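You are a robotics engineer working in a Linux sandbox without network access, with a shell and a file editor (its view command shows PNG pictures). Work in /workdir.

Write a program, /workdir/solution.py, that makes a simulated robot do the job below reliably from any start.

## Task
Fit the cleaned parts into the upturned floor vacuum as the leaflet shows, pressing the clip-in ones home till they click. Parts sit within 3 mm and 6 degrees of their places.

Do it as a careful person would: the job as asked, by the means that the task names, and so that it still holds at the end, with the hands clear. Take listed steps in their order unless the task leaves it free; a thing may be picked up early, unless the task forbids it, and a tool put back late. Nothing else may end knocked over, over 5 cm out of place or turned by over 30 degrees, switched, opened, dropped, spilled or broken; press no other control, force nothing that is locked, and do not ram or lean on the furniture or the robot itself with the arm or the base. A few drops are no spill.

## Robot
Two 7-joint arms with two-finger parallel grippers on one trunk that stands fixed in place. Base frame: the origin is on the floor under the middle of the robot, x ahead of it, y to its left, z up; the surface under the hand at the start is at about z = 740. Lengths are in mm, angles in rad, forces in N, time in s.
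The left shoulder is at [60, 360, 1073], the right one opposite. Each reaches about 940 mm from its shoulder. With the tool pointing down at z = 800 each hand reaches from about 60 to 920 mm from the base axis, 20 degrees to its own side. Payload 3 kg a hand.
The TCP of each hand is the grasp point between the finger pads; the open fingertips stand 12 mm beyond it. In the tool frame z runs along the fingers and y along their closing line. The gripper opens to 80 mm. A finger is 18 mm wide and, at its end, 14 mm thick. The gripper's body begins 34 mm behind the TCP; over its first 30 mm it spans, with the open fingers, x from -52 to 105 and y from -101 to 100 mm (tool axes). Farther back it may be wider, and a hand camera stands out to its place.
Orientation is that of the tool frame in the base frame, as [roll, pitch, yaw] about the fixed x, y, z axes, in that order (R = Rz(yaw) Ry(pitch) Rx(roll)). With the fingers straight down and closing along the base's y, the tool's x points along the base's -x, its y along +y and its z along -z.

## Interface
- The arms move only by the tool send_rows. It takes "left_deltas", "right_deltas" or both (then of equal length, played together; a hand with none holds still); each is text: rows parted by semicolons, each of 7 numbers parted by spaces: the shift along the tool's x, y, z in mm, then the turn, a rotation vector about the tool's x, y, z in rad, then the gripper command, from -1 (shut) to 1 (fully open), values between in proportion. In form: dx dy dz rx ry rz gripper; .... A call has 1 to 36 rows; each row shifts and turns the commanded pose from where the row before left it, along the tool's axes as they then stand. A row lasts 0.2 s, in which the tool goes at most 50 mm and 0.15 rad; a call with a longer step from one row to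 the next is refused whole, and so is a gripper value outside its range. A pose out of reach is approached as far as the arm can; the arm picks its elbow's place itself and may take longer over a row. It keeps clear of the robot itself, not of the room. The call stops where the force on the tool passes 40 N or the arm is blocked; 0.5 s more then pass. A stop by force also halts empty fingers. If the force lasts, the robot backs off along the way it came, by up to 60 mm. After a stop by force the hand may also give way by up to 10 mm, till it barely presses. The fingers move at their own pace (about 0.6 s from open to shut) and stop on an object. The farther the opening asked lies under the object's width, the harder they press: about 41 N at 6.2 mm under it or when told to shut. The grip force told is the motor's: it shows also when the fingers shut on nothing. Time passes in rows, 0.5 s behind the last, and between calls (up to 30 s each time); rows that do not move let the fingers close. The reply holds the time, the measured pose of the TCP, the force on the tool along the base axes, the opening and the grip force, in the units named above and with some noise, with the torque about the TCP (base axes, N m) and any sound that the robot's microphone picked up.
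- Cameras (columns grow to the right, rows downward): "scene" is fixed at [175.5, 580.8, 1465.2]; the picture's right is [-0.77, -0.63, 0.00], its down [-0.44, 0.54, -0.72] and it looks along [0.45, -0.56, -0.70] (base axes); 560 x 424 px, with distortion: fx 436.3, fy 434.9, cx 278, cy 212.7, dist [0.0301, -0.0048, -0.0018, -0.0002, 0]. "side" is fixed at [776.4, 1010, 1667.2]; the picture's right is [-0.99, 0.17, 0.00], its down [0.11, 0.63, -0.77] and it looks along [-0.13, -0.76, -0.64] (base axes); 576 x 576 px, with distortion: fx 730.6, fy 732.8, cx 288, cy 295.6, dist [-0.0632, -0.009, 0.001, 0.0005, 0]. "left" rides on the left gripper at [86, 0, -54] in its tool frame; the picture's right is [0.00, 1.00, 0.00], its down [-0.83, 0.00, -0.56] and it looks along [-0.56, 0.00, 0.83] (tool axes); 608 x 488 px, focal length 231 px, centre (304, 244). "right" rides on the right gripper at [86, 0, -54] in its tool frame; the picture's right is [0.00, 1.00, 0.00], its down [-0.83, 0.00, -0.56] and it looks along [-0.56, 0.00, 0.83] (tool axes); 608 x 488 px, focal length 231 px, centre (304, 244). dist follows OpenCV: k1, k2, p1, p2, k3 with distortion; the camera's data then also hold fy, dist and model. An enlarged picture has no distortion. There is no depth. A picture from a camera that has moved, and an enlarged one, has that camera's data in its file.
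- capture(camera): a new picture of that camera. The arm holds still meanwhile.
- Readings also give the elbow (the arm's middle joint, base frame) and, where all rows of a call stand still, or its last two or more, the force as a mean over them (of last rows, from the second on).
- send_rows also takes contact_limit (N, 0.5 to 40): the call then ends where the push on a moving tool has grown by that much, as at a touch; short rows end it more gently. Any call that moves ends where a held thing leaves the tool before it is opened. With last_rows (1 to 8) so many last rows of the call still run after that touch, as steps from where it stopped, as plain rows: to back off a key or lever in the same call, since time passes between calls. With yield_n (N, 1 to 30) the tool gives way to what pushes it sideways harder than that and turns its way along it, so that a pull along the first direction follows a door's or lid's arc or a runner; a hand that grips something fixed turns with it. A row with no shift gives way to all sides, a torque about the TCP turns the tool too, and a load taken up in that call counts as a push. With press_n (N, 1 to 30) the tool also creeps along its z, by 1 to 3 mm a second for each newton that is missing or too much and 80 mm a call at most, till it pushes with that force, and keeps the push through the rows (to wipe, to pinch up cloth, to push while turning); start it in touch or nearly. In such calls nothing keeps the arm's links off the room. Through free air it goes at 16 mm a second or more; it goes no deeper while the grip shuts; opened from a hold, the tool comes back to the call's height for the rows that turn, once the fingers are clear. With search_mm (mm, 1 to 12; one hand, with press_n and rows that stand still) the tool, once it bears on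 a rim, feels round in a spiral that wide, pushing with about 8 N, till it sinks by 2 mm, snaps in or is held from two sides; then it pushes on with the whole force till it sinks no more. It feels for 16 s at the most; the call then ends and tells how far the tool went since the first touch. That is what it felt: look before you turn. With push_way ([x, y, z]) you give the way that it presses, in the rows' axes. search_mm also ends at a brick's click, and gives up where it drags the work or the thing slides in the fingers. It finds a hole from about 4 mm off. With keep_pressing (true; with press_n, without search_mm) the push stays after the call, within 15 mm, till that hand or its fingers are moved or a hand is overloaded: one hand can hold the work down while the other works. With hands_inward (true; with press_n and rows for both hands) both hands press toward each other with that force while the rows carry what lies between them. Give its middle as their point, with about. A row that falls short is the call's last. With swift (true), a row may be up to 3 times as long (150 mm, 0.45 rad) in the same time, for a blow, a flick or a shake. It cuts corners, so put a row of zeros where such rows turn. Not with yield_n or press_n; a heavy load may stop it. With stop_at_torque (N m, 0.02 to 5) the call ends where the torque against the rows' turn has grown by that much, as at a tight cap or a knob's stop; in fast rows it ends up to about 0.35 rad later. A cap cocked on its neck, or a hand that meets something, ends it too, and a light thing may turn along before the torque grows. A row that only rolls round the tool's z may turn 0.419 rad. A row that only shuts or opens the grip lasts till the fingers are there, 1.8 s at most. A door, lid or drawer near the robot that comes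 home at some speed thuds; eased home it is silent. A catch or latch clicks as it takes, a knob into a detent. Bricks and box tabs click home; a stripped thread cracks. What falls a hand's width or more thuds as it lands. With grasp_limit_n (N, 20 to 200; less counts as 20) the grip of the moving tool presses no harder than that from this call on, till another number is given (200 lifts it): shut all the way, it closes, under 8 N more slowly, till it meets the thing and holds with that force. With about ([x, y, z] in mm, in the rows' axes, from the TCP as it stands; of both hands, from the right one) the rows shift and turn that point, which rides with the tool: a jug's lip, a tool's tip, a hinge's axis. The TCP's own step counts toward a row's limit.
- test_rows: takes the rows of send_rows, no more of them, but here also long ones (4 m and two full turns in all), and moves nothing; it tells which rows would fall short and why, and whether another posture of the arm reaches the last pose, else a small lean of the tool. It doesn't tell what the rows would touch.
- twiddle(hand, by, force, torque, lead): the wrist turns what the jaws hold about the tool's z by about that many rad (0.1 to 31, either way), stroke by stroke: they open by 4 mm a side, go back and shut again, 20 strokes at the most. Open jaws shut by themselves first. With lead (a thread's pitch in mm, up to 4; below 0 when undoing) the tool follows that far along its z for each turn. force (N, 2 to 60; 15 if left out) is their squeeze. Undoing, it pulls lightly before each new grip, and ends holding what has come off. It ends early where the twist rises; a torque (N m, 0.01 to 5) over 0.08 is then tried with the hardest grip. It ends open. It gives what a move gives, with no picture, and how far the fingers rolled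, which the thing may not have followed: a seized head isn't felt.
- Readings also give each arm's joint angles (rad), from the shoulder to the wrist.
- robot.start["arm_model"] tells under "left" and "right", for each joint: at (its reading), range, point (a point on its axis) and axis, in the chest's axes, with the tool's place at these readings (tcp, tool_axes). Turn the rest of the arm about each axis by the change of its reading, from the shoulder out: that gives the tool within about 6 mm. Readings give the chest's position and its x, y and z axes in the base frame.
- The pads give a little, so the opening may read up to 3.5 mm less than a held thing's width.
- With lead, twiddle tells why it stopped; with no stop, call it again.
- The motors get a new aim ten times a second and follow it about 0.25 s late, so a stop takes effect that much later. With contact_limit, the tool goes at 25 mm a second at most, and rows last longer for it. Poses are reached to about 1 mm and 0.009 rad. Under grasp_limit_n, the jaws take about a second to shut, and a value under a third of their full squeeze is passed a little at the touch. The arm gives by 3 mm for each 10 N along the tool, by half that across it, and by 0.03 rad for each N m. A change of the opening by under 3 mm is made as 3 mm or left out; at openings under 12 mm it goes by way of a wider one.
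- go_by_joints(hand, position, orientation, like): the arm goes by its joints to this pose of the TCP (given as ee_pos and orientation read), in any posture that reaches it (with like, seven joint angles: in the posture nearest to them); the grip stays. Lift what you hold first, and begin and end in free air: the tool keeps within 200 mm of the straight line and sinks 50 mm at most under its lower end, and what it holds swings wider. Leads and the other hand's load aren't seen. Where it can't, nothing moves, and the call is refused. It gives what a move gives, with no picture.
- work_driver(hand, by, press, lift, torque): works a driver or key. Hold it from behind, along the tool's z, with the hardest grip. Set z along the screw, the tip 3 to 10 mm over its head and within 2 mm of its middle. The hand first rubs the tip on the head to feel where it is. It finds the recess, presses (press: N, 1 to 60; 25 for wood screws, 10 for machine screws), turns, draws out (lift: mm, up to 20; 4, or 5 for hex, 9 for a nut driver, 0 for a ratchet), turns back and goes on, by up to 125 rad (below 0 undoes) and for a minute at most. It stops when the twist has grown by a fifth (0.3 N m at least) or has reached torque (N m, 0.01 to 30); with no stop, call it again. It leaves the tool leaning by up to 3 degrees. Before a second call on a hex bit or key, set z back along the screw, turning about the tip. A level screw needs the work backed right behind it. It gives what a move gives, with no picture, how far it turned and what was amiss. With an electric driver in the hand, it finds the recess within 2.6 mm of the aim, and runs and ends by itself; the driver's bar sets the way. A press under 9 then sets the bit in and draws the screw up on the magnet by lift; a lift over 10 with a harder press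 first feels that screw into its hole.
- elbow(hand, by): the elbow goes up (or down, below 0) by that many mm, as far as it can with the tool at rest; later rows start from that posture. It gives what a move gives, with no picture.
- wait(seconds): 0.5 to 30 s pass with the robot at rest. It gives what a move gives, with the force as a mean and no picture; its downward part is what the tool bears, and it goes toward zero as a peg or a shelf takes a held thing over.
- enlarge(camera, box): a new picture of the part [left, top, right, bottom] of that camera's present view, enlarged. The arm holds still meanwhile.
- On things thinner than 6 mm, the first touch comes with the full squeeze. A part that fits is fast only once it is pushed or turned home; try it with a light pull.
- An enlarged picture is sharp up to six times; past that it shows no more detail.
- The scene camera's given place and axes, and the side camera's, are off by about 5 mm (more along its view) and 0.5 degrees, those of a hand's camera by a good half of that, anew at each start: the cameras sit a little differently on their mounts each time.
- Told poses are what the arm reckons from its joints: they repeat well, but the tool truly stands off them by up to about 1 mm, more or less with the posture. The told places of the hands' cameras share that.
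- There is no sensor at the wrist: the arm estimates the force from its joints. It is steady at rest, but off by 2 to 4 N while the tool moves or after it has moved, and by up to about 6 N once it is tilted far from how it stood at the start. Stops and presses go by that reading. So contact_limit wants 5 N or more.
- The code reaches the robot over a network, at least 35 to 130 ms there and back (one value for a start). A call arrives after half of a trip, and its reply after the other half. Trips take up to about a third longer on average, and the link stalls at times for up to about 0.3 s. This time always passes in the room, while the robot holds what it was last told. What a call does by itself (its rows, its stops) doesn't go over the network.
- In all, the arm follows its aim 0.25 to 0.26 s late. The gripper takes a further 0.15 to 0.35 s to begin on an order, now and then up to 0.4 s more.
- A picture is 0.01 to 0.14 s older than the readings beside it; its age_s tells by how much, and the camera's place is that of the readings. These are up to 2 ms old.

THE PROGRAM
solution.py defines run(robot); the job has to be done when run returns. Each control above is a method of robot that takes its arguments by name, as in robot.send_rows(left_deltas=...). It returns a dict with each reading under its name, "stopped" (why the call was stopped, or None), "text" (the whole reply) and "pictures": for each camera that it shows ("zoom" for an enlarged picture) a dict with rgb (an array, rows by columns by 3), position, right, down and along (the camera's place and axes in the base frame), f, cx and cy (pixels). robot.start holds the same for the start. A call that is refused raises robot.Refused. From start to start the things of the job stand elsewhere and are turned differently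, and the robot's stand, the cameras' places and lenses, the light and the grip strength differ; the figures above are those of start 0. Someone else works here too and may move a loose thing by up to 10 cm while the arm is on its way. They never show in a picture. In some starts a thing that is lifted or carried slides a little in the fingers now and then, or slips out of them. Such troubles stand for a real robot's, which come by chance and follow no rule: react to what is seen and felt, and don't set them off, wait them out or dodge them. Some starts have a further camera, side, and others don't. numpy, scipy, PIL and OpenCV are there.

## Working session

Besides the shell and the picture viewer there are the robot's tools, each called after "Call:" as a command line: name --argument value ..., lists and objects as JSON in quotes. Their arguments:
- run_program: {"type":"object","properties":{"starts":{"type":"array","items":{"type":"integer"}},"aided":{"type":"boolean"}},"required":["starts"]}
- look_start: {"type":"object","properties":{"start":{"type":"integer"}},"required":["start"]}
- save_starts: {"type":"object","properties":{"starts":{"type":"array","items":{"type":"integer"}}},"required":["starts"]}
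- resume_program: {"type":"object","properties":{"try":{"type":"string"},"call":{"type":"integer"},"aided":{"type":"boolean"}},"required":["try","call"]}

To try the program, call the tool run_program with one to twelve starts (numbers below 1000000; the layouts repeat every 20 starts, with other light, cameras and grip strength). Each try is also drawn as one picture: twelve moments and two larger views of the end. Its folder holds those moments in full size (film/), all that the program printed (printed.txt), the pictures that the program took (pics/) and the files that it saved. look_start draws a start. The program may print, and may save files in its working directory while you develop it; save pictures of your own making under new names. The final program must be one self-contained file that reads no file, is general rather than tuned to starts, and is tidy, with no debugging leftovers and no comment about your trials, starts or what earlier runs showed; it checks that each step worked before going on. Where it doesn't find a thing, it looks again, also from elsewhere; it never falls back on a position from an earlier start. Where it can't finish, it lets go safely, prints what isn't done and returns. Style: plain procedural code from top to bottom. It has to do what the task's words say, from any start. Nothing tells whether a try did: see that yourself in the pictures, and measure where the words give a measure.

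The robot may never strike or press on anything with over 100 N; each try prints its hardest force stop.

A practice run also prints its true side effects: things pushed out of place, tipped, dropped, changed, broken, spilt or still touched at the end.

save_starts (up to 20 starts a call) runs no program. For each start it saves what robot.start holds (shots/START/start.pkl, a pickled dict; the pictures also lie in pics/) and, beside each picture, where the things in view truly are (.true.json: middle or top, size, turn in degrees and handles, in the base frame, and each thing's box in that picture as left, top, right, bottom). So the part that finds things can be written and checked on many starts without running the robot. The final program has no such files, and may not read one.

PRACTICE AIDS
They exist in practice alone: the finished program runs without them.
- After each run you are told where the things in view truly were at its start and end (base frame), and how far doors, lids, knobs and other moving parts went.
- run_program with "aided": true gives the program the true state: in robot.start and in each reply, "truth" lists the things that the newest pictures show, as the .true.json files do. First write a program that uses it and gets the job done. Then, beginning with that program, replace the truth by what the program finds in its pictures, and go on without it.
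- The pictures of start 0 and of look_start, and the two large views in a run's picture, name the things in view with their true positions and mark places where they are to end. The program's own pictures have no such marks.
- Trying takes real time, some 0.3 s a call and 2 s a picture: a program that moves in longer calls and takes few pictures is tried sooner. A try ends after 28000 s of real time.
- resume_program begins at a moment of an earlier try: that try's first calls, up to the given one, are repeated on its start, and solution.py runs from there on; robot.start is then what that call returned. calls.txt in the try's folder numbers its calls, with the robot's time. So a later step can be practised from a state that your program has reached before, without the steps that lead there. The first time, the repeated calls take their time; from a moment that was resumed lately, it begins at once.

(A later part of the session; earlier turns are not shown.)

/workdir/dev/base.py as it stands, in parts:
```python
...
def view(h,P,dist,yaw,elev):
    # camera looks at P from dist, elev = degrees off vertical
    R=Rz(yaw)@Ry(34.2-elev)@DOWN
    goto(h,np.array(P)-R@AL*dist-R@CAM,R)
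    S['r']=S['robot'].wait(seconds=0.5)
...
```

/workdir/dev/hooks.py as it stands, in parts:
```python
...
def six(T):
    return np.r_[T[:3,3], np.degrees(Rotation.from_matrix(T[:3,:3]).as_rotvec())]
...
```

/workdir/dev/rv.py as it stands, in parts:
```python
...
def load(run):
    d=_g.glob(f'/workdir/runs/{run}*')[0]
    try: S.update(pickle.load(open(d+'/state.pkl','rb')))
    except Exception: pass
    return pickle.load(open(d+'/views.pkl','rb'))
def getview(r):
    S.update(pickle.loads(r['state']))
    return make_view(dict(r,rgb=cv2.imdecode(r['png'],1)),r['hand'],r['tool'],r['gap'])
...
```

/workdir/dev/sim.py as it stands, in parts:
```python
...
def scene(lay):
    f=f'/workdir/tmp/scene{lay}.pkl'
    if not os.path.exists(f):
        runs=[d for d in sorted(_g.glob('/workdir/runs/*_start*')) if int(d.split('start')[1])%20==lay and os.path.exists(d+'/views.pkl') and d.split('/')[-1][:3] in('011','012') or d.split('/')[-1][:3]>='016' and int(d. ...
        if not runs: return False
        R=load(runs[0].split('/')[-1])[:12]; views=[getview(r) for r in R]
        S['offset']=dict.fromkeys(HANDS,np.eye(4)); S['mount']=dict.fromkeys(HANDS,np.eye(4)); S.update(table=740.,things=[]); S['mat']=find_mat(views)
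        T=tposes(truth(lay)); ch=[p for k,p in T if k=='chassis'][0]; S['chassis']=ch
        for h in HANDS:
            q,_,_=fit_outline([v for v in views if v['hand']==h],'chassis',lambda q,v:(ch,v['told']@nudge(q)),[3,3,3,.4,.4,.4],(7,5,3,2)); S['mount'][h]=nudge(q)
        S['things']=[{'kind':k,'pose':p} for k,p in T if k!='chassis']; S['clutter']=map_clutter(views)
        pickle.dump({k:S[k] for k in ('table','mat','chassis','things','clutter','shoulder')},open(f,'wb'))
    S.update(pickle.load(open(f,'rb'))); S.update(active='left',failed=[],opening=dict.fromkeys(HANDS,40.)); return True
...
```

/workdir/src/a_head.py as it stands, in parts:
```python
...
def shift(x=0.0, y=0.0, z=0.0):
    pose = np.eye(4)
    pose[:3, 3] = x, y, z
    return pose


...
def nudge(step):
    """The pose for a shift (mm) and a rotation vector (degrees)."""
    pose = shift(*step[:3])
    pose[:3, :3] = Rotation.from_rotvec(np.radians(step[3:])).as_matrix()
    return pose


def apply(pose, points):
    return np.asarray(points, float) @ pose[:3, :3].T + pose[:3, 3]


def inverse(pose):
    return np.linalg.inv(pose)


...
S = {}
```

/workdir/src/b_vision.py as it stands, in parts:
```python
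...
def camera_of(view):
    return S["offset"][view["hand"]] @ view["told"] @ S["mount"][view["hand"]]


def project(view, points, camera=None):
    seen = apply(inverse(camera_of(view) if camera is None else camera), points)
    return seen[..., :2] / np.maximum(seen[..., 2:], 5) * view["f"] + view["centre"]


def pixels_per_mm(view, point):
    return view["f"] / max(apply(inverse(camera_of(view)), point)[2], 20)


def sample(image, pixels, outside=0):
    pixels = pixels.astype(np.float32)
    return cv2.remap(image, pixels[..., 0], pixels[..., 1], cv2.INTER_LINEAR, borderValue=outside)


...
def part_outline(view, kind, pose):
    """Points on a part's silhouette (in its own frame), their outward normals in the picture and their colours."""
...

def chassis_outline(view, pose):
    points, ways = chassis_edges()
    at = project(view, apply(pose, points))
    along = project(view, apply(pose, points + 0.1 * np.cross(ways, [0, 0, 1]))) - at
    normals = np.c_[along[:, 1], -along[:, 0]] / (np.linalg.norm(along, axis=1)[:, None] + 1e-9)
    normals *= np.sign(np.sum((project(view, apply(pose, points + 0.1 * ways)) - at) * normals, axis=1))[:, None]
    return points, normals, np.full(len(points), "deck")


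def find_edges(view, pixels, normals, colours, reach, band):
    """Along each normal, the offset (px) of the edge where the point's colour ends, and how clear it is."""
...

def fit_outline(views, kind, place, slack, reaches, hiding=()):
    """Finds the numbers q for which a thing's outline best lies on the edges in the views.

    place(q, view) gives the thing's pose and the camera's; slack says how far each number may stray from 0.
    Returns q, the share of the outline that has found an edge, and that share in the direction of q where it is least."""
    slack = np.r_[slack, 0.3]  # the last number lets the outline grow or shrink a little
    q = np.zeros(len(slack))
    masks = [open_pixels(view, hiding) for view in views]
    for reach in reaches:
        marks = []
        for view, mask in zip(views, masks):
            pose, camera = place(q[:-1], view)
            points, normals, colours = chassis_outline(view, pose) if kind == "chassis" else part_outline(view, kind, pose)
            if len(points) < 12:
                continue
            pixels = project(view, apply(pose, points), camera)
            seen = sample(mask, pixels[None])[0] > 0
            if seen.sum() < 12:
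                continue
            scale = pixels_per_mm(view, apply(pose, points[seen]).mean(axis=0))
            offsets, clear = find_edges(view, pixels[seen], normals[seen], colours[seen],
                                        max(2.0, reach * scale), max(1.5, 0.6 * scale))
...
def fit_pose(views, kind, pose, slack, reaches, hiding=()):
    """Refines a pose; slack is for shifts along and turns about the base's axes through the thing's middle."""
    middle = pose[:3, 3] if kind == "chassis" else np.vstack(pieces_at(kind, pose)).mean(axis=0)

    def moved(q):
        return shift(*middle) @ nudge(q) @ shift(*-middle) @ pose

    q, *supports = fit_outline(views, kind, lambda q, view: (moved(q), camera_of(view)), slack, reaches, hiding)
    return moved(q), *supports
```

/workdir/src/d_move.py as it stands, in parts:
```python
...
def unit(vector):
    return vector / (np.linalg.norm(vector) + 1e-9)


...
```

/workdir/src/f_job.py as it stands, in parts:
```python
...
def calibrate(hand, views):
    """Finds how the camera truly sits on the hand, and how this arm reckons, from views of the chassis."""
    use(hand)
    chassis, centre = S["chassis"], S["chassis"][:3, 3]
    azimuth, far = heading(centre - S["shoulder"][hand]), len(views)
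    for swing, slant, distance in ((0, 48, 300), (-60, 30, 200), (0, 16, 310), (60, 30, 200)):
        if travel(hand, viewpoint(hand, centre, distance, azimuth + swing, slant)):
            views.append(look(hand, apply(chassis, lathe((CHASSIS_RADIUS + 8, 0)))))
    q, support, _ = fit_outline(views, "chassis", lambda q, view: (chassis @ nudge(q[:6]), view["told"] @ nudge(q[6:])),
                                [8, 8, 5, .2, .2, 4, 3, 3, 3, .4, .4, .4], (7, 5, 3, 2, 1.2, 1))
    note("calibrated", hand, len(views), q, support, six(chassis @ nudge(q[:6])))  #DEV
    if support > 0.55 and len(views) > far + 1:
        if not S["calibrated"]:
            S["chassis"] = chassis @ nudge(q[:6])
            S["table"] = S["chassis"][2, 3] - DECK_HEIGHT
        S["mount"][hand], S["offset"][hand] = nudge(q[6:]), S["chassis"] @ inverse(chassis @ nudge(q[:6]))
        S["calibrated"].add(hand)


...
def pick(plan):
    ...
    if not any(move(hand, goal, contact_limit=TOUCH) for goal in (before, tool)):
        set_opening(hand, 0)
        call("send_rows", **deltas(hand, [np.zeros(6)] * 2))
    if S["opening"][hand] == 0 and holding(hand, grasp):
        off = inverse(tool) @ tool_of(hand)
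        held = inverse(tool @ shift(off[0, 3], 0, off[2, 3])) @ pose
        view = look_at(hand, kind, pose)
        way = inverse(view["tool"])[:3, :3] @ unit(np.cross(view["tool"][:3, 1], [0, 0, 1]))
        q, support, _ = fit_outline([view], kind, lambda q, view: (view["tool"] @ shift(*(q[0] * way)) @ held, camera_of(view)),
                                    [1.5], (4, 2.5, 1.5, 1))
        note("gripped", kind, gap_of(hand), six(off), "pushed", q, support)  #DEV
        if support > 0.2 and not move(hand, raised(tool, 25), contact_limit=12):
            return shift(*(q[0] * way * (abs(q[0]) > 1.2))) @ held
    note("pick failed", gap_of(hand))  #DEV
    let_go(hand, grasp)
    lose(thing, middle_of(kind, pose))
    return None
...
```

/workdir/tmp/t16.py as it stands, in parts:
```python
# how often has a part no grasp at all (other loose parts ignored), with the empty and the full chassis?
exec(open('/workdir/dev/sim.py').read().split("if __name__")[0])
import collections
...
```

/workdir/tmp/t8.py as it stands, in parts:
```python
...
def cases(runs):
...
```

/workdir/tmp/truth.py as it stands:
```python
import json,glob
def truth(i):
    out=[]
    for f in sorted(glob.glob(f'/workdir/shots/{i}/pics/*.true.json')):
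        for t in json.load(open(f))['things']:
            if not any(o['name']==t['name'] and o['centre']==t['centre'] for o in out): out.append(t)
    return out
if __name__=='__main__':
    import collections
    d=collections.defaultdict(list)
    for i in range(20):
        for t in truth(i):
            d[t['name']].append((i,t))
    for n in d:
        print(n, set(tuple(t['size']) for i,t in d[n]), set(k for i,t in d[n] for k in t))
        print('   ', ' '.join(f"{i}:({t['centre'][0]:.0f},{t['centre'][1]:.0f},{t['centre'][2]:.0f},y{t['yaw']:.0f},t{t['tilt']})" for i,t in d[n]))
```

```bash
cd /workdir && cp -r src tmp/src_w4 && python3 - <<'E'
import re
p='src/b_vision.py'; s=open(p).read()
s=s.replace('''def fit_outline(views, kind, place, slack, reaches, hiding=()):
    """Finds the numbers q for which a thing's outline best lies on the edges in the views.
''','''def outline_of(kind):
    return chassis_outline if kind == "chassis" else lambda view, pose: part_outline(view, kind, pose)


def traced_outline(view, kind, pose):
    """A part's outline just as one view shows it, for a later view from the same side to be compared with."""
    points, normals, colours = part_outline(view, kind, pose)
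    pixels, camera = project(view, apply(pose, points)), inverse(camera_of(view)) @ pose
    scale = pixels_per_mm(view, apply(pose, points).mean(axis=0))
    offsets, clear = find_edges(view, pixels, normals, colours, max(2.0, TRACE * scale), max(1.5, 0.6 * scale))
    points = points + (offsets * apply(camera, points)[:, 2] / view["f"])[:, None] * (normals @ camera[:2, :3])
    keep = (clear > 0.2) & (sample(view["open"], pixels[None])[0] > 0)
    return lambda view, pose: (points[keep], normals[keep], colours[keep])
TRACE = 1.5


def fit_outline(views, outline, place, slack, reaches, hiding=()):
    """Finds the numbers q for which a thing's outline best lies on the edges in the views.
''')
s=s.replace('''chassis_outline(view, pose) if kind == "chassis" else part_outline(view, kind, pose)
            if len(points)''','''outline(view, pose)
            if len(points)''')
s=s.replace('fit_outline(views, kind, lambda q, view: (moved','fit_outline(views, outline_of(kind), lambda q, view: (moved')
open(p,'w').write(s)
p='src/f_job.py'; s=open(p).read()
s=s.replace('fit_outline(views, "chassis", lambda','fit_outline(views, chassis_outline, lambda').replace('fit_outline([view], kind, lambda','fit_outline([view], outline_of(kind), lambda')
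open(p,'w').write(s)
p='dev/sim.py'; s=open(p).read(); s=s.replace("==h],'chassis',","==h],chassis_outline,"); open(p,'w').write(s)
E
cat > tmp/t18.py <<'E'
exec(open('/workdir/tmp/t8.py').read().split("if __name__")[0])
import os
TRACE=float(os.environ.get('TR',1.5))
runs=[os.path.basename(d) for d in sorted(_g.glob('/workdir/runs/01[678]*'))]
out=[]
for run,kind,held,r0,r1 in cases(runs):
    v0=getview(r0); way = inverse(v0["tool"])[:3, :3] @ unit(np.cross(v0["tool"][:3, 1], [0, 0, 1]))
    q,s0,_=fit_outline([v0],outline_of(kind),lambda q,view:(view['tool']@shift(*(q[0]*way))@shift(y=q[1])@held,camera_of(view)),[1.5,1.5],(4,2.5,1.5,1))
    h=shift(*(q[0]*way))@shift(y=q[1])@held
    tr=traced_outline(v0,kind,v0['tool']@h); n=len(tr(0,0)[0])
    v=getview(r1); res=[]
    for o in (outline_of(kind),tr):
      for slack,reaches in (([.2,.2,.2,.2,.2,.2],(2,1.2)),([4,.3,4,.3,5,.3],(7,5,3,2,1.2))):
        res.append(fit_outline([v],o,lambda q,view:(view['tool']@nudge(q)@h,camera_of(view)),slack,reaches))
    f=lambda r:f"{r[0][0]:5.1f}{r[0][2]:5.1f}{r[0][4]:5.1f} {r[1]:.2f}"
    out.append(f"{kind[:7]:7s} {run[-3:]} {r1['call']:3d} g{q[0]:5.1f}{q[1]:5.1f} {s0:.2f} | {res[0][1]:.2f} {f(res[1])} | {n:3d} {res[2][1]:.2f} {f(res[3])} {res[3][2]:.2f}")
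print('\n'.join(sorted(out)))
E
OMP_NUM_THREADS=1 python3 tmp/t18.py
```

```text
battery 103  86 g  0.1 -0.3 1.00 | 0.79  -0.6  0.3 -0.1 0.84 | 118 0.83  -0.5  0.2 -0.0 0.83 0.56
battery 104  95 g  0.2 -0.9 1.00 | 0.39  -0.4  0.0  0.5 0.41 | 124 0.40   0.4 -1.8  3.0 0.45 0.12
battery 105  88 g  0.1  0.7 0.79 | 0.81  -0.2  0.2  0.4 0.81 |  91 0.87  -0.0  0.1 -0.1 0.87 0.29
battery 118  91 g  0.1  0.0 0.93 | 1.00  -0.6  0.7  0.1 1.00 | 133 0.99   0.3 -0.1  0.3 0.98 0.95
battery t41  88 g  0.7  0.8 1.00 | 1.00   0.2  0.2 -0.0 1.00 | 120 0.98   0.0  0.5 -0.0 0.99 0.98
battery t42  93 g  0.5  0.2 0.77 | 1.00   0.3  0.1  0.3 1.00 |  94 0.99   0.2  0.4 -0.1 1.00 1.00
battery t66  88 g  0.4 -1.3 1.00 | 0.97  -0.2 -0.1 -0.5 0.98 | 116 0.98  -0.4 -0.2  0.1 0.98 0.95
battery t70  83 g  0.1  0.1 0.78 | 0.99  -0.4 -0.4 -0.0 0.99 |  51 0.90  -0.9 -0.1 -0.2 1.00 1.00
battery t73 201 g  0.7 -1.2 0.62 | 0.27  -0.2  2.0 -2.6 0.61 |  75 0.12  -0.8  2.9 -1.7 0.71 0.38
battery t78  89 g  0.1  0.2 0.73 | 0.07  -1.3 -0.6 -0.2 0.99 | 112 0.11  -1.2 -0.7 -0.1 0.99 0.91
bristle 103 193 g -0.5  0.4 0.85 | 0.18   1.0 -0.1  0.9 0.44 | 166 0.16   0.9 -0.8  0.2 0.42 0.13
bristle 104 316 g -0.1  0.2 0.71 | 0.53   0.2 -1.4  2.8 0.55 | 156 0.64   0.2 -0.2  0.0 0.65 0.45
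bristle 105 190 g -0.1 -0.1 0.66 | 0.54  -0.5  0.4  0.4 0.56 | 129 0.73  -0.5  0.2  0.3 0.66 0.47
bristle 118 195 g  0.2 -0.6 0.79 | 0.34   2.4  0.3  0.9 0.56 | 165 0.47  -0.5  1.1  0.4 0.56 0.15
bristle t41 188 g -0.1  0.6 0.79 | 0.62  -0.6 -0.1  0.7 0.62 | 130 0.68  -0.4 -0.0  0.1 0.67 0.48
bristle t42 371 g -0.0 -0.1 0.48 | 0.66   1.4 -1.4  0.5 0.65 | 130 0.78  -0.6 -0.0  0.3 0.78 0.69
bristle t66 193 g  0.8 -0.8 0.80 | 0.66   0.6 -0.8 -0.5 0.55 | 169 0.81   0.2 -0.6 -0.0 0.83 0.46
bristle t73 305 g -0.1 -0.1 0.66 | 0.68  -0.1  0.1  0.4 0.66 | 141 0.78  -0.1 -0.1  0.2 0.77 0.53
bristle t78 193 g  0.2  0.4 0.66 | 0.51   0.4 -0.2  0.3 0.54 | 190 0.75   0.1  0.4 -0.0 0.78 0.21
brush   103 775 g  0.5  0.3 0.99 | 1.00  -0.1  0.2 -0.6 1.00 |  76 0.99   0.4 -0.1 -0.2 0.99 0.96
brush   103 810 g  0.1 -0.5 0.91 | 0.18  -1.5 -0.4  1.0 0.35 |  78 0.14  -1.3 -0.6  0.6 0.43 0.45
brush   104 662 g  0.1  0.2 0.96 | 0.42  -0.8  0.6 -1.1 0.51 |  72 0.39  -0.5  0.4 -0.7 0.42 0.15
brush   104 692 g  1.2  1.0 0.97 | 0.36  -0.3 -0.4  1.4 0.55 | 110 0.28  -0.5 -0.4  0.3 0.54 0.22
brush   105 603 g  0.4  1.0 0.99 | 0.77   0.4 -0.3 -0.1 0.77 | 155 0.77  -0.1  0.3 -0.0 0.78 0.37
brush   105 636 g  0.1  0.9 0.95 | 0.21  -0.6 -1.3  3.7 0.51 |  70 0.21  -0.3 -1.2  2.6 0.46 0.10
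brush   t41 559 g  0.6  0.2 0.98 | 0.63   1.2  0.0  0.0 0.94 | 151 0.56   1.1  0.2  0.0 0.95 0.83
brush   t41 632 g  0.1  0.3 0.93 | 0.46   0.7  1.6 -0.5 0.93 |  84 0.45   1.4  0.9 -0.8 0.96 0.94
brush   t42 915 g  0.7  0.7 0.83 | 0.81  -0.1  0.9 -1.1 0.99 |  61 0.61   0.2  0.6 -0.5 0.97 0.90
brush   t42 948 g  0.8  0.8 0.92 | 0.66  -1.1  0.0  0.0 0.92 |  85 0.71  -0.7 -0.4  0.3 0.95 0.93
brush   t66 446 g  1.2 -1.0 0.92 | 0.99  -0.6  0.6 -0.2 0.97 |  69 1.00  -0.1  0.2 -0.4 1.00 1.00
brush   t66 468 g  1.8  0.3 0.97 | 0.67  -0.5  0.5 -0.2 0.65 | 120 0.64  -0.1  0.4 -0.2 0.69 0.27
brush   t66 492 g  0.7 -0.1 0.93 | 0.99  -0.1 -0.2 -0.6 1.00 |  66 0.92   0.5 -0.6 -0.1 0.98 0.90
brush   t66 514 g  0.4 -0.3 0.95 | 0.92   0.5 -0.1  0.1 0.97 | 135 0.99   0.3  0.1  0.1 0.99 0.89
brush   t66 536 g  1.8 -0.4 0.90 | 0.90   1.3 -0.8  0.1 0.98 | 133 0.99  -0.1  0.2 -0.2 1.00 1.00
brush   t66 558 g  1.1 -0.1 0.99 | 0.99   0.6 -0.4  0.0 0.99 | 152 0.99   0.0  0.0  0.1 0.99 0.93
brush   t66 580 g  0.9 -0.1 0.99 | 0.88   0.8  0.0  0.6 0.92 | 140 0.93   0.5  0.2  0.1 0.94 0.65
brush   t66 602 g  0.8 -0.1 0.97 | 0.98  -0.3 -0.2  0.0 0.97 | 148 0.98  -0.2 -0.2 -0.2 0.99 0.89
brush   t66 624 g  0.2  0.1 1.00 | 1.00   0.7 -0.4 -0.3 0.98 | 156 0.99   0.2  0.1  0.0 0.99 0.98
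brush   t66 646 g  0.6 -0.1 0.99 | 0.97   0.5 -0.6 -0.4 0.96 | 141 0.98  -0.1 -0.1 -0.2 0.98 0.95
brush   t66 668 g  0.6 -0.0 0.96 | 0.99   0.4 -0.2  0.1 0.99 | 140 1.00  -0.1  0.2  0.0 0.99 0.98
brush   t66 690 g  0.7  0.2 1.00 | 0.92   0.7 -0.4 -0.2 0.95 | 147 0.96   0.3  0.0  0.0 0.96 0.93
brush   t73 696 g  0.7 -0.9 0.97 | 0.33  -0.5  1.0 -1.5 0.34 |  71 0.17   0.2  0.4 -0.6 0.37 0.41
brush   t73 718 g  1.1 -0.6 0.95 | 0.93   1.2 -0.4  0.3 0.97 | 150 0.99   0.4  0.2  0.1 0.99 0.98
brush   t73 740 g  1.5 -0.6 0.95 | 0.94   1.0 -0.5  0.1 0.97 | 151 1.00   0.1  0.3 -0.0 1.00 1.00
brush   t73 764 g  1.5 -0.4 0.90 | 0.92   0.8 -0.5  0.5 0.97 | 157 0.97   0.0  0.1 -0.1 0.99 0.89
brush   t73 787 g  0.7 -0.2 0.95 | 0.03   1.0  0.2 10.4 0.50 | 146 0.03   0.8  0.2  9.9 0.46 0.24
brush   t73 809 g  1.0  0.1 0.99 | 0.94   1.1 -0.7  0.3 0.98 | 151 0.96   0.4 -0.1 -0.0 1.00 1.00
brush   t73 831 g  1.3 -0.5 0.92 | 0.94   0.4 -0.7  0.3 0.98 | 152 0.99  -0.5 -0.1 -0.1 0.99 0.98
brush   t73 853 g  1.0 -0.1 0.97 | 0.88   1.3 -0.5  0.2 0.96 | 154 0.99   0.4  0.3  0.0 0.99 0.89
brush   t73 875 g  1.0 -0.2 0.93 | 0.97   0.5 -0.4  0.1 0.97 | 154 0.99  -0.4  0.4 -0.1 0.99 0.98
brush   t73 897 g  1.4 -0.0 0.99 | 0.87   1.6 -0.7  0.1 0.98 | 151 1.00   0.7  0.1 -0.0 0.99 0.93
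brush   t73 919 g  0.9 -0.4 0.94 | 0.94   0.1 -0.5  0.0 0.96 | 156 0.99  -0.6  0.1 -0.1 0.99 0.89
brush   t73 941 g  1.0  0.0 0.95 | 0.89   1.2 -0.6  0.3 0.97 | 154 0.99   0.3  0.1  0.1 0.99 0.89
brush   t78 419 g  1.5 -0.0 0.93 | 0.21   2.9 -0.7  0.1 0.97 | 150 0.20   1.6  0.3  0.1 0.98 0.88
brush   t78 573 g  1.2  0.6 0.80 | 0.28   2.0  0.5  0.2 0.99 | 136 0.26   1.4  1.2 -0.2 1.00 1.00
brush   t78 595 g  1.6  0.5 0.93 | 0.75   0.1 -0.8  0.2 0.98 | 141 0.95  -0.8 -0.1  0.0 1.00 1.00
brush   t78 617 g  1.0  0.5 0.94 | 0.87   1.5 -0.8  0.1 0.98 | 130 1.00   0.7 -0.0 -0.1 0.99 0.98
brush   t78 639 g  1.0  0.5 0.95 | 0.93   0.7 -0.8  0.1 0.98 | 146 0.99  -0.4  0.2  0.1 0.99 0.97
brush   t78 661 g  1.5  0.6 0.88 | 0.88   1.8 -0.6  0.5 0.99 | 130 0.99   0.5  0.4  0.0 0.99 0.89
brush   t78 683 g  1.5  0.8 0.92 | 0.94   0.9 -0.2  0.2 0.97 | 140 0.99  -0.4  0.9  0.0 0.99 0.98
brush   t78 705 g  1.1  0.8 0.95 | 0.97   0.7 -0.6  0.1 0.99 | 149 1.00  -0.0  0.1  0.0 1.00 1.00
caster  103 719 g -0.0  0.1 0.69 | 0.71  -0.3 -0.0  1.6 0.83 |  42 0.74  -0.5  0.0  0.1 0.81 0.61
caster  103 742 g  0.0 -0.2 0.89 | 0.68   4.1 -0.2  0.4 0.43 |  55 0.75   1.2  0.1  0.5 0.56 0.38
caster  104 628 g  0.3  0.1 0.82 | 0.53   2.2  1.0 -0.0 0.53 |  50 0.54   0.8 -1.4  0.5 0.72 0.51
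caster  105 542 g -0.1  1.0 0.97 | 0.43  -0.6  0.1 -0.0 0.49 |  30 0.48  -0.5 -0.6 -0.1 0.57 0.54
caster  105 567 g -0.2  0.4 0.62 | 0.84  -0.4  0.4 -0.4 0.84 |  35 0.86  -0.0 -0.3 -0.1 0.89 0.85
caster  t41 500 g -0.0 -0.2 0.92 | 0.96  -2.2 -2.4 -0.2 0.46 |  45 0.76  -2.2 -2.5 -0.1 0.25 0.32
caster  t41 526 g  0.2  0.1 0.51 | 0.37  -0.5  1.2 -0.3 0.62 |  49 0.63   0.8  0.8  0.4 0.71 0.38
caster  t42 793 g  0.3  0.7 0.87 | 0.80  -0.1  0.2 -0.1 0.79 |  32 0.72  -0.3  0.3 -0.3 0.88 0.90
caster  t42 874 g  0.3 -0.2 0.74 | 0.46   4.3 -1.0  0.7 0.45 |  49 0.53  -1.1  0.8 -0.0 0.57 0.58
caster  t78 444 g  0.8  0.4 0.68 | 0.57   0.6  0.4  0.6 0.81 |  49 0.84   0.4  0.3  1.4 0.73 0.47
caster  t78 466 g -0.1  0.3 0.63 | 0.89   0.4 -0.0  0.1 0.86 |  50 0.90   0.1  0.3 -0.2 0.90 0.89
caster  t78 549 g  0.6 -0.8 0.40 | 0.25   0.3 -0.7  1.1 0.35 |  35 0.79  -0.3  0.2 -0.1 0.79 0.79
cover   103 116 g -1.2  0.3 0.94 | 0.32  -1.6  0.7  0.0 0.69 | 121 0.38  -0.8 -0.1  0.4 0.72 0.19
cover   104 125 g  0.1 -1.4 0.98 | 0.22   1.9 -5.3  5.4 0.34 | 125 0.21   1.9 -5.4  5.4 0.37 0.35
cover   105 118 g -0.0 -0.9 0.99 | 0.45  -0.8  1.9 -1.6 0.70 | 126 0.44  -1.1  2.3 -1.8 0.71 0.25
cover   118 121 g  0.2 -0.0 1.00 | 0.33  -1.3  0.3  0.1 0.93 | 126 0.27  -1.3  0.2 -0.1 0.92 0.81
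cover   t41 118 g  0.3  0.6 1.00 | 0.91  -0.1 -0.2  0.1 0.94 | 127 0.93  -0.0 -0.3  0.1 0.94 0.87
cover   t42 125 g  0.4 -0.0 1.00 | 0.02  -0.1  4.3  0.4 0.91 | 119 0.02  -0.4  4.8  0.6 0.85 0.64
cover   t42 183 g  0.5  0.3 0.99 | 0.88   0.4 -0.5  0.0 0.88 | 118 0.86   0.3 -0.4 -0.1 0.86 0.75
cover   t66 119 g  0.4  1.0 0.99 | 0.51  -1.5  1.8 -1.6 0.61 | 161 0.47  -1.9  2.1 -1.8 0.62 0.27
cover   t70 115 g  0.3 -0.4 1.00 | 0.72  -0.2  0.5 -0.1 0.71 | 128 0.72   0.1  0.7 -0.3 0.86 0.39
cover   t73 231 g  0.4 -0.2 1.00 | 0.95   0.1 -0.1 -0.1 0.95 | 125 0.95   0.0  0.0 -0.0 0.95 0.89
cover   t78 119 g  0.4 -0.1 1.00 | 0.76   2.5 -0.5 -0.5 0.73 | 124 0.70   1.1 -0.3  0.0 0.87 0.55
cup     103 284 g  0.2 -0.0 0.89 | 0.99  -0.1 -0.2  0.4 1.00 | 272 1.00  -0.3 -0.1  0.4 1.00 1.00
cup     104 386 g  0.0  0.3 0.74 | 0.90  -0.7  0.6  0.1 0.97 | 328 0.91  -0.4 -0.1 -0.2 0.98 0.93
cup     105 260 g  0.1 -0.6 0.98 | 1.00   1.0 -0.1  0.2 1.00 | 308 0.99   0.7  0.3 -0.2 1.00 1.00
cup     t41 260 g  0.3 -0.4 1.00 | 0.98   0.4 -0.1 -0.3 1.00 | 314 0.99   0.0 -0.2  0.2 1.00 1.00
cup     t42 444 g  0.3  0.2 0.88 | 1.00   0.3 -0.0  0.4 1.00 | 291 0.99   0.4 -0.1  0.3 0.99 0.89
cup     t66 265 g -0.0 -0.2 0.86 | 0.98  -0.1  0.3  0.1 0.98 | 276 1.00   0.0  0.2  0.0 1.00 0.98
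cup     t73 423 g  0.4  0.1 0.92 | 0.92   0.9 -0.5 -0.1 0.98 | 294 0.98   0.1  0.1  0.0 0.98 0.89
cup     t78 267 g -0.0  0.4 1.00 | 1.00  -0.1  0.2  0.3 1.00 | 311 1.00   0.1  0.1  0.2 0.99 0.95
filter  103 314 g  0.0  0.5 1.00 | 0.99   0.6 -0.4 -0.1 1.00 | 124 0.99   0.3 -0.1 -0.1 1.00 1.00
filter  104 416 g -0.7 -0.1 1.00 | 0.67   0.4 -1.8  0.1 0.67 | 127 0.72   0.5 -1.8 -0.1 0.67 0.25
filter  105 293 g  0.1  0.1 1.00 | 0.10   0.8  0.6  0.9 0.76 | 115 0.10   0.7  0.8  0.8 0.77 0.55
filter  t41 290 g  0.6  0.0 0.92 | 0.98   0.4 -0.5  0.5 0.98 | 126 0.91   0.1  0.0  0.1 0.87 0.55
filter  t42 480 g -0.3  0.0 1.00 | 0.93   0.5 -0.3  0.2 0.92 | 127 0.93  -0.1  0.3  0.1 0.93 0.83
filter  t66 295 g  0.1  0.1 1.00 | 0.94   0.6  0.2 -0.2 0.98 | 126 0.81   0.3  0.6 -0.4 0.97 0.94
filter  t73 453 g  0.3 -0.3 1.00 | 0.99   0.7 -0.2  0.4 0.98 | 125 0.89   0.4  0.2  0.2 1.00 1.00
filter  t78 297 g  0.2  0.2 1.00 | 0.98   1.2 -1.4 -0.9 0.79 | 125 0.97   0.1 -0.2 -0.3 0.91 0.73
guard   103 251 g -0.1  1.1 0.92 | 0.89  -0.1 -0.3  0.2 0.87 | 647 0.91  -0.2 -0.1  0.0 0.91 0.62
guard   104 353 g -0.1  0.0 0.79 | 0.93  -0.1  0.2  0.5 0.96 | 583 0.95   0.1  0.2 -0.1 0.93 0.71
guard   105 227 g  0.0 -0.6 0.89 | 0.88   0.2  0.1 -0.1 0.90 | 557 0.92   0.2  0.1 -0.0 0.92 0.65
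guard   t41 227 g -0.0 -0.4 0.89 | 0.91   0.3  0.1  0.1 0.92 | 599 0.93   0.2  0.3 -0.2 0.93 0.68
guard   t42 411 g -0.1  0.1 0.91 | 0.29  -1.4  6.1 -0.7 0.96 | 604 0.32  -1.3  6.1 -1.0 0.94 0.78
guard   t66 232 g  0.8 -0.2 0.59 | 0.79   0.6 -0.5 -0.1 0.75 | 583 0.99   0.4  0.1  0.0 0.99 0.98
guard   t73 344 g  0.1  0.5 0.78 | 0.85  -0.2 -0.1  0.3 0.85 | 587 1.00  -0.2  0.3  0.1 1.00 0.99
guard   t78 234 g  0.1  0.1 0.81 | 0.83   0.2  0.8  0.1 0.87 | 552 0.99   0.3  0.2  0.1 0.99 0.94
lid     103 344 g  0.1  0.3 0.89 | 0.97  -0.0 -0.2 -0.2 0.96 | 180 0.99  -0.1 -0.0 -0.4 0.99 0.95
lid     103 399 g -0.1 -0.7 0.75 | 0.73  -0.4 -0.1 -0.3 0.96 | 213 0.84  -0.4  0.2 -0.3 0.99 0.84
lid     104 448 g  0.6 -1.1 1.00 | 0.27   2.6 -6.1  0.3 0.62 | 174 0.26   2.6 -6.0 -0.0 0.60 0.14
lid     105 326 g  0.4 -0.4 1.00 | 0.93   0.9 -1.0 -0.4 0.92 | 227 0.92   0.7 -0.5 -0.5 0.93 0.76
lid     t41 320 g -0.1  0.1 1.00 | 0.79   0.2  0.2  0.5 0.95 | 187 0.81  -0.2  0.1  0.1 0.79 0.34
lid     t42 510 g  0.1  0.5 1.00 | 0.36  -1.0  3.7 -0.4 0.83 | 234 0.18  -0.5  3.9 -0.6 0.89 0.08
lid     t66 325 g -0.2 -0.1 1.00 | 0.78   0.8  0.3 -0.1 0.98 | 194 0.73   0.7  0.4 -0.1 0.97 0.91
lid     t73 483 g  0.3 -0.4 1.00 | 0.79   1.2  0.9  0.6 0.89 | 182 0.74   1.2  0.8 -0.1 0.89 0.72
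lid     t78 327 g -0.1  0.2 1.00 | 0.89  -0.4  0.2 -0.5 0.94 | 182 0.91  -0.4  0.5 -0.0 0.90 0.68
rubber  103 150 g -0.1 -0.2 0.96 | 0.75  -0.4  0.9  1.2 0.90 | 210 0.95  -0.6  1.3  0.9 0.94 0.75
rubber  104 218 g -0.3  0.2 0.93 | 0.89  -0.4  0.5  0.5 0.88 | 214 0.93  -0.5  0.7  0.2 0.92 0.65
rubber  105 153 g  0.6 -0.6 0.99 | 0.95   0.1  0.5  0.1 0.94 | 202 0.94   0.1  0.4  0.1 0.95 0.66
rubber  118 156 g -0.1 -0.2 0.92 | 0.90  -0.4  0.0  0.3 0.89 | 204 0.97  -0.4  0.1  0.3 0.97 0.71
rubber  t41 151 g  0.4  0.9 0.93 | 0.50  -0.7 -0.1 -0.0 0.68 | 209 0.48  -1.1  0.5 -0.0 0.70 0.43
rubber  t42 334 g  0.3 -0.7 0.94 | 0.17   1.5 -3.9  1.1 0.42 | 193 0.11   1.5 -4.0  1.2 0.44 0.04
rubber  t66 154 g -0.2 -0.0 0.98 | 0.89   0.1 -0.1  0.1 0.88 | 213 0.91   0.1  0.1  0.1 0.91 0.70
rubber  t70 148 g  0.2 -0.3 0.91 | 0.45   0.3  0.3  0.4 0.47 | 181 0.56   0.2  0.6  0.3 0.55 0.02
rubber  t70 235 g -0.3  0.4 0.92 | 0.93   0.1  0.3  0.5 0.92 | 194 0.98  -0.1  0.8  0.8 0.98 0.87
rubber  t73 266 g  0.0  0.0 0.97 | 0.93   0.2  0.3  0.4 0.93 | 210 0.95   0.2  0.2  0.3 0.96 0.75
rubber  t78 154 g  0.0 -0.3 0.98 | 0.93  -0.3  0.4  0.2 0.93 | 205 0.96  -0.3  0.2  0.1 0.95 0.68
wheel   103 440 g -0.3  0.6 0.84 | 0.76   0.3 -0.6 -0.2 0.83 | 140 0.99  -0.2 -0.2  0.0 0.99 0.94
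wheel   103 463 g -0.5  0.0 0.55 | 1.00  -0.7 -0.5  0.2 1.00 |  98 0.90  -0.5 -0.2  0.0 1.00 1.00
wheel   103 485 g  0.0  0.7 0.96 | 0.46   0.8 -1.3 -0.0 0.59 | 137 0.59   0.1 -0.0  0.2 0.58 0.11
wheel   103 518 g  0.5  0.4 0.79 | 0.22   0.1  3.6 -0.5 0.93 | 139 0.27  -0.2  4.0 -0.2 1.00 1.00
wheel   103 541 g  0.1  0.2 0.63 | 1.00  -0.9  0.2 -0.0 1.00 |  96 0.99  -0.8  0.1 -0.3 1.00 1.00
wheel   103 565 g  0.2  1.0 0.96 | 0.55  -0.2 -0.8 -1.5 0.73 | 137 0.67  -1.1  0.0 -0.4 0.76 0.27
wheel   104 493 g  0.3  0.5 0.64 | 0.72   0.4 -0.7 -0.3 0.79 |  94 0.99  -0.4 -0.1  0.3 0.95 0.63
wheel   104 515 g  0.4 -0.0 0.99 | 0.47   0.6  0.0  0.9 0.46 | 136 0.59   0.6  0.7  0.8 0.46 0.02
wheel   104 548 g  1.4  0.7 0.69 | 0.76   1.2 -0.6 -0.9 0.78 | 138 0.86   0.0  0.2  0.1 0.86 0.72
wheel   104 570 g  0.2  0.4 0.69 | 0.68   0.3 -0.6 -1.8 0.73 |  97 0.90  -0.8  0.4  0.8 0.92 0.86
wheel   104 592 g  0.4  0.0 0.85 | 0.54  -0.1 -0.2  0.1 0.54 | 134 0.69   0.2 -1.2 -0.9 0.69 0.17
wheel   105 359 g  0.1 -0.2 0.79 | 0.75   0.4 -0.7  0.2 0.86 | 121 0.97  -0.0 -0.1 -0.1 0.97 0.96
wheel   105 383 g -0.3 -0.1 0.58 | 0.56  -0.8 -0.6  0.2 0.98 | 113 0.54  -0.7 -0.4  0.2 0.77 0.68
wheel   105 406 g  0.6 -0.4 0.85 | 0.40  -0.0 -1.5  0.0 0.52 | 136 0.53  -0.4 -0.4 -0.3 0.55 0.09
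wheel   105 440 g  0.8 -0.0 0.72 | 0.81  -0.5  0.4  0.5 0.84 | 109 0.95  -0.6  0.8 -0.3 0.93 0.87
wheel   105 463 g -0.3 -0.2 0.58 | 0.96   0.1 -0.5  0.5 0.96 | 110 0.81   0.1 -0.0  0.1 0.82 0.77
wheel   105 485 g  0.9 -0.3 0.90 | 0.77   1.1 -0.7  0.4 0.81 | 110 0.84   0.1 -0.1  0.3 0.84 0.22
wheel   t41 363 g  0.0  0.5 0.87 | 0.73   0.4 -0.7 -1.6 0.78 | 136 0.73  -0.5  0.1 -0.8 0.85 0.53
wheel   t41 385 g  0.3 -0.3 0.88 | 0.41   0.7  0.8  0.6 0.51 | 137 0.43   0.1 -0.1 -0.1 0.49 0.04
wheel   t41 418 g  0.1 -0.2 0.86 | 0.87   0.1 -0.6  0.4 0.87 | 137 0.99  -0.4 -0.2  0.1 1.00 1.00
wheel   t41 442 g -0.1 -0.4 0.66 | 1.00  -0.5 -0.6  0.3 1.00 | 111 0.57  -0.4 -0.6  0.2 0.95 0.85
wheel   t41 464 g  0.4  0.3 0.75 | 0.39   0.2 -0.2  0.6 0.46 | 104 0.41   0.5  0.9  1.5 0.44 0.03
wheel   t42 544 g  0.8  0.3 0.94 | 0.70   0.8 -0.3 -0.2 0.69 | 115 0.72  -0.2  0.3  0.2 0.73 0.30
wheel   t42 577 g  0.0 -0.1 0.73 | 0.83  -0.2  0.3 -0.5 0.88 | 134 0.89  -0.2  0.4 -0.3 0.91 0.85
wheel   t42 655 g  1.0  0.5 0.77 | 0.61   0.5 -0.4 -0.6 0.61 | 168 0.70  -0.9  0.2  0.2 0.69 0.44
wheel   t42 678 g -0.1  0.5 0.58 | 0.63   0.1  0.1 -0.1 0.66 | 107 0.63  -1.8  1.3 -0.7 0.68 0.62
wheel   t42 760 g  0.2 -0.2 0.86 | 0.65   0.7 -1.6 -0.3 0.72 | 129 0.79   0.1 -0.4 -0.1 0.78 0.30
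wheel   t66 367 g  1.3 -0.4 0.84 | 0.79   1.3 -0.9 -0.8 0.84 | 177 0.98  -0.1 -0.2  0.2 0.99 0.97
wheel   t66 389 g -0.9  0.4 0.41 | 0.06  -0.8 -1.4  0.6 1.00 | 101 0.62  -0.6 -0.4  0.6 0.82 0.69
wheel   t66 411 g  0.7 -0.4 0.82 | 0.56   0.5 -0.5 -0.1 0.56 | 136 0.58   0.6 -0.8 -0.4 0.68 0.20
wheel   t73 525 g  0.4  0.0 0.82 | 0.58   0.7 -0.4 -1.9 0.62 | 119 0.68  -0.1  0.3  0.3 0.68 0.48
wheel   t73 661 g  0.0  0.0 0.85 | 0.65   0.4 -1.2  0.0 0.79 | 130 0.80   0.0 -0.3 -0.2 0.80 0.28
wheel   t78 361 g -0.3  0.0 0.58 | 0.86  -0.1 -0.6  0.2 0.98 | 120 0.70  -0.5 -0.4  0.2 0.84 0.77
wheel   t78 384 g  0.4 -0.2 0.95 | 0.52   0.3  0.2  0.2 0.51 | 132 0.53   0.2  0.1  0.3 0.53 0.07
```

```bash
cd /workdir && cat > tmp/t19.py <<'E'
exec(open('/workdir/dev/rv.py').read())
R=load('018_start104')
for r in R[20:60]:
    if r['f']>240: 
        pass
    S.update(pickle.loads(r['state']))
    told=shift(*r['position']); told[:3,:3]=Rotation.from_matrix(np.c_[r['right'],r['down'],r['along']]).as_matrix()
    rel=inverse(r['tool'])@S['offset'][r['hand']]@told
    print(r['call'],r['hand'],round(r['f']),r['gap'],six(rel@inverse(S['lens'][r['hand']]['on_tool'])).round(2),r.get('age_s'))
print([k for k in R[30] if k not in('png','state')])
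E
OMP_NUM_THREADS=1 python3 tmp/t19.py; sed -n 85,100p runs/018_start104/calls.txt | cut -c1-200
```

```text
71 right 1374 79.9 [ 0.31 -0.2   0.21  0.01 -0.01 -0.02] 0.087
76 left 1358 79.9 [ 0.26 -0.15  0.06  0.02  0.04 -0.04] 0.101
84 right 751 40.1 [-0.8  -1.47  0.06  0.05  0.08  0.  ] 0.083
91 right 687 29.2 [-0.98 -1.19  0.04  0.01  0.02  0.  ] 0.09
95 right 685 29.2 [-1.2   0.96  0.12  0.08  0.03 -0.02] 0.089
96 right 231 29.2 [-1.24  0.93  0.34  0.09  0.05  0.  ] 0.1
114 right 918 22.1 [-0.88 -1.32  0.04  0.    0.08 -0.05] 0.103
121 right 678 10.9 [-0.71 -1.41 -0.04  0.07  0.02 -0.05] 0.078
125 right 678 10.9 [-1.18  1.24 -0.01  0.04 -0.03  0.04] 0.073
126 right 231 10.9 [-1.18  1.23  0.    0.04 -0.02  0.05] 0.097
147 right 391 36.0 [-1.32  0.99 -0.36  0.05 -0.03 -0.03] 0.097
154 right 390 24.1 [-1.41  0.95  0.03  0.05  0.02 -0.04] 0.08
161 left 427 79.9 [ 0.41  0.13  0.18 -0.05  0.02 -0.02] 0.095
164 left 454 79.9 [ 0.15 -0.53  0.33  0.05  0.04 -0.05] 0.081
167 left 478 79.9 [ 0.25 -0.16  0.12 -0.08  0.01 -0.01] 0.072
170 left 454 79.9 [-0.3   0.08  0.03 -0.01 -0.04  0.03] 0.069
178 right 377 36.0 [-0.98  1.16 -0.06  0.02 -0.02 -0.03] 0.104
185 right 348 24.1 [-1.19  0.98  0.14  0.03 -0.07 -0.05] 0.085
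192 left 427 79.9 [ 0.29  0.13 -0.1   0.03 -0.07 -0.08] 0.095
195 left 454 79.9 [ 0.45 -0.41  0.28  0.08  0.06  0.07] 0.091
198 left 478 79.9 [-0.02 -0.11  0.11 -0.05 -0.    0.1 ] 0.078
201 left 453 79.9 [ 0.04 -0.08  0.31  0.01 -0.08  0.02] 0.083
207 left 371 36.4 [ 0.62 -0.15  0.32 -0.02  0.04 -0.02] 0.085
214 left 314 24.1 [ 0.75 -0.03  0.4   0.02  0.02 -0.01] 0.083
218 left 314 24.1 [ 0.36 -0.02  0.63  0.05  0.06 -0.05] 0.097
219 left 231 24.1 [ 0.48 -0.02  0.56  0.04  0.06 -0.04] 0.081
246 right 391 36.0 [-1.63  1.17  0.13  0.01  0.   -0.04] 0.094
251 left 427 0.0 [ 0.23 -0.2   0.04 -0.08 -0.05 -0.05] 0.087
254 left 454 0.0 [ 0.17 -0.16  0.1   0.05  0.08 -0.01] 0.079
261 left 454 0.0 [-0.24  0.03  0.27  0.01  0.03 -0.03] 0.075
264 left 440 0.0 [ 0.55  0.35  0.24 -0.01 -0.01  0.02] 0.082
272 right 505 36.0 [-1.47  0.79  0.04  0.06 -0.04  0.03] 0.094
279 right 349 24.1 [-1.46  1.21 -0.17  0.   -0.08  0.01] 0.092
286 left 425 0.0 [ 0.34 -0.11  0.07 -0.05  0.03  0.01] 0.078
289 left 456 0.0 [ 0.16 -0.25  0.2  -0.04  0.04  0.02] 0.073
296 left 454 0.0 [ 0.06 -0.1   0.02 -0.04 -0.06 -0.02] 0.072
299 left 438 0.0 [ 0.2  -0.54  0.14 -0.02  0.06 -0.03] 0.082
305 left 372 36.0 [ 0.64 -0.12  0.21  0.04 -0.   -0.07] 0.081
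312 left 313 24.1 [ 0.22 -0.06  0.41 -0.02 -0.07 -0.03] 0.085
316 left 313 24.1 [ 0.57 -0.72  0.03 -0.08  0.06 -0.04] 0.069
['position', 'right', 'down', 'along', 'f', 'cx', 'cy', 'age_s', 'hand', 'tool', 'gap', 'call', 'truth']
85 140.3 s test_rows
86 142.1 s send_rows
87 143.9 s send_rows
88 145.4 s send_rows
89 147.0 s send_rows
90 148.0 s send_rows
91 148.0 s enlarge
92 149.9 s send_rows
93 150.1 s test_rows
94 156.7 s send_rows
95 156.7 s enlarge
96 156.9 s capture
97 158.1 s send_rows
98 159.2 s send_rows
99 160.4 s send_rows
100 161.8 s send_rows
```

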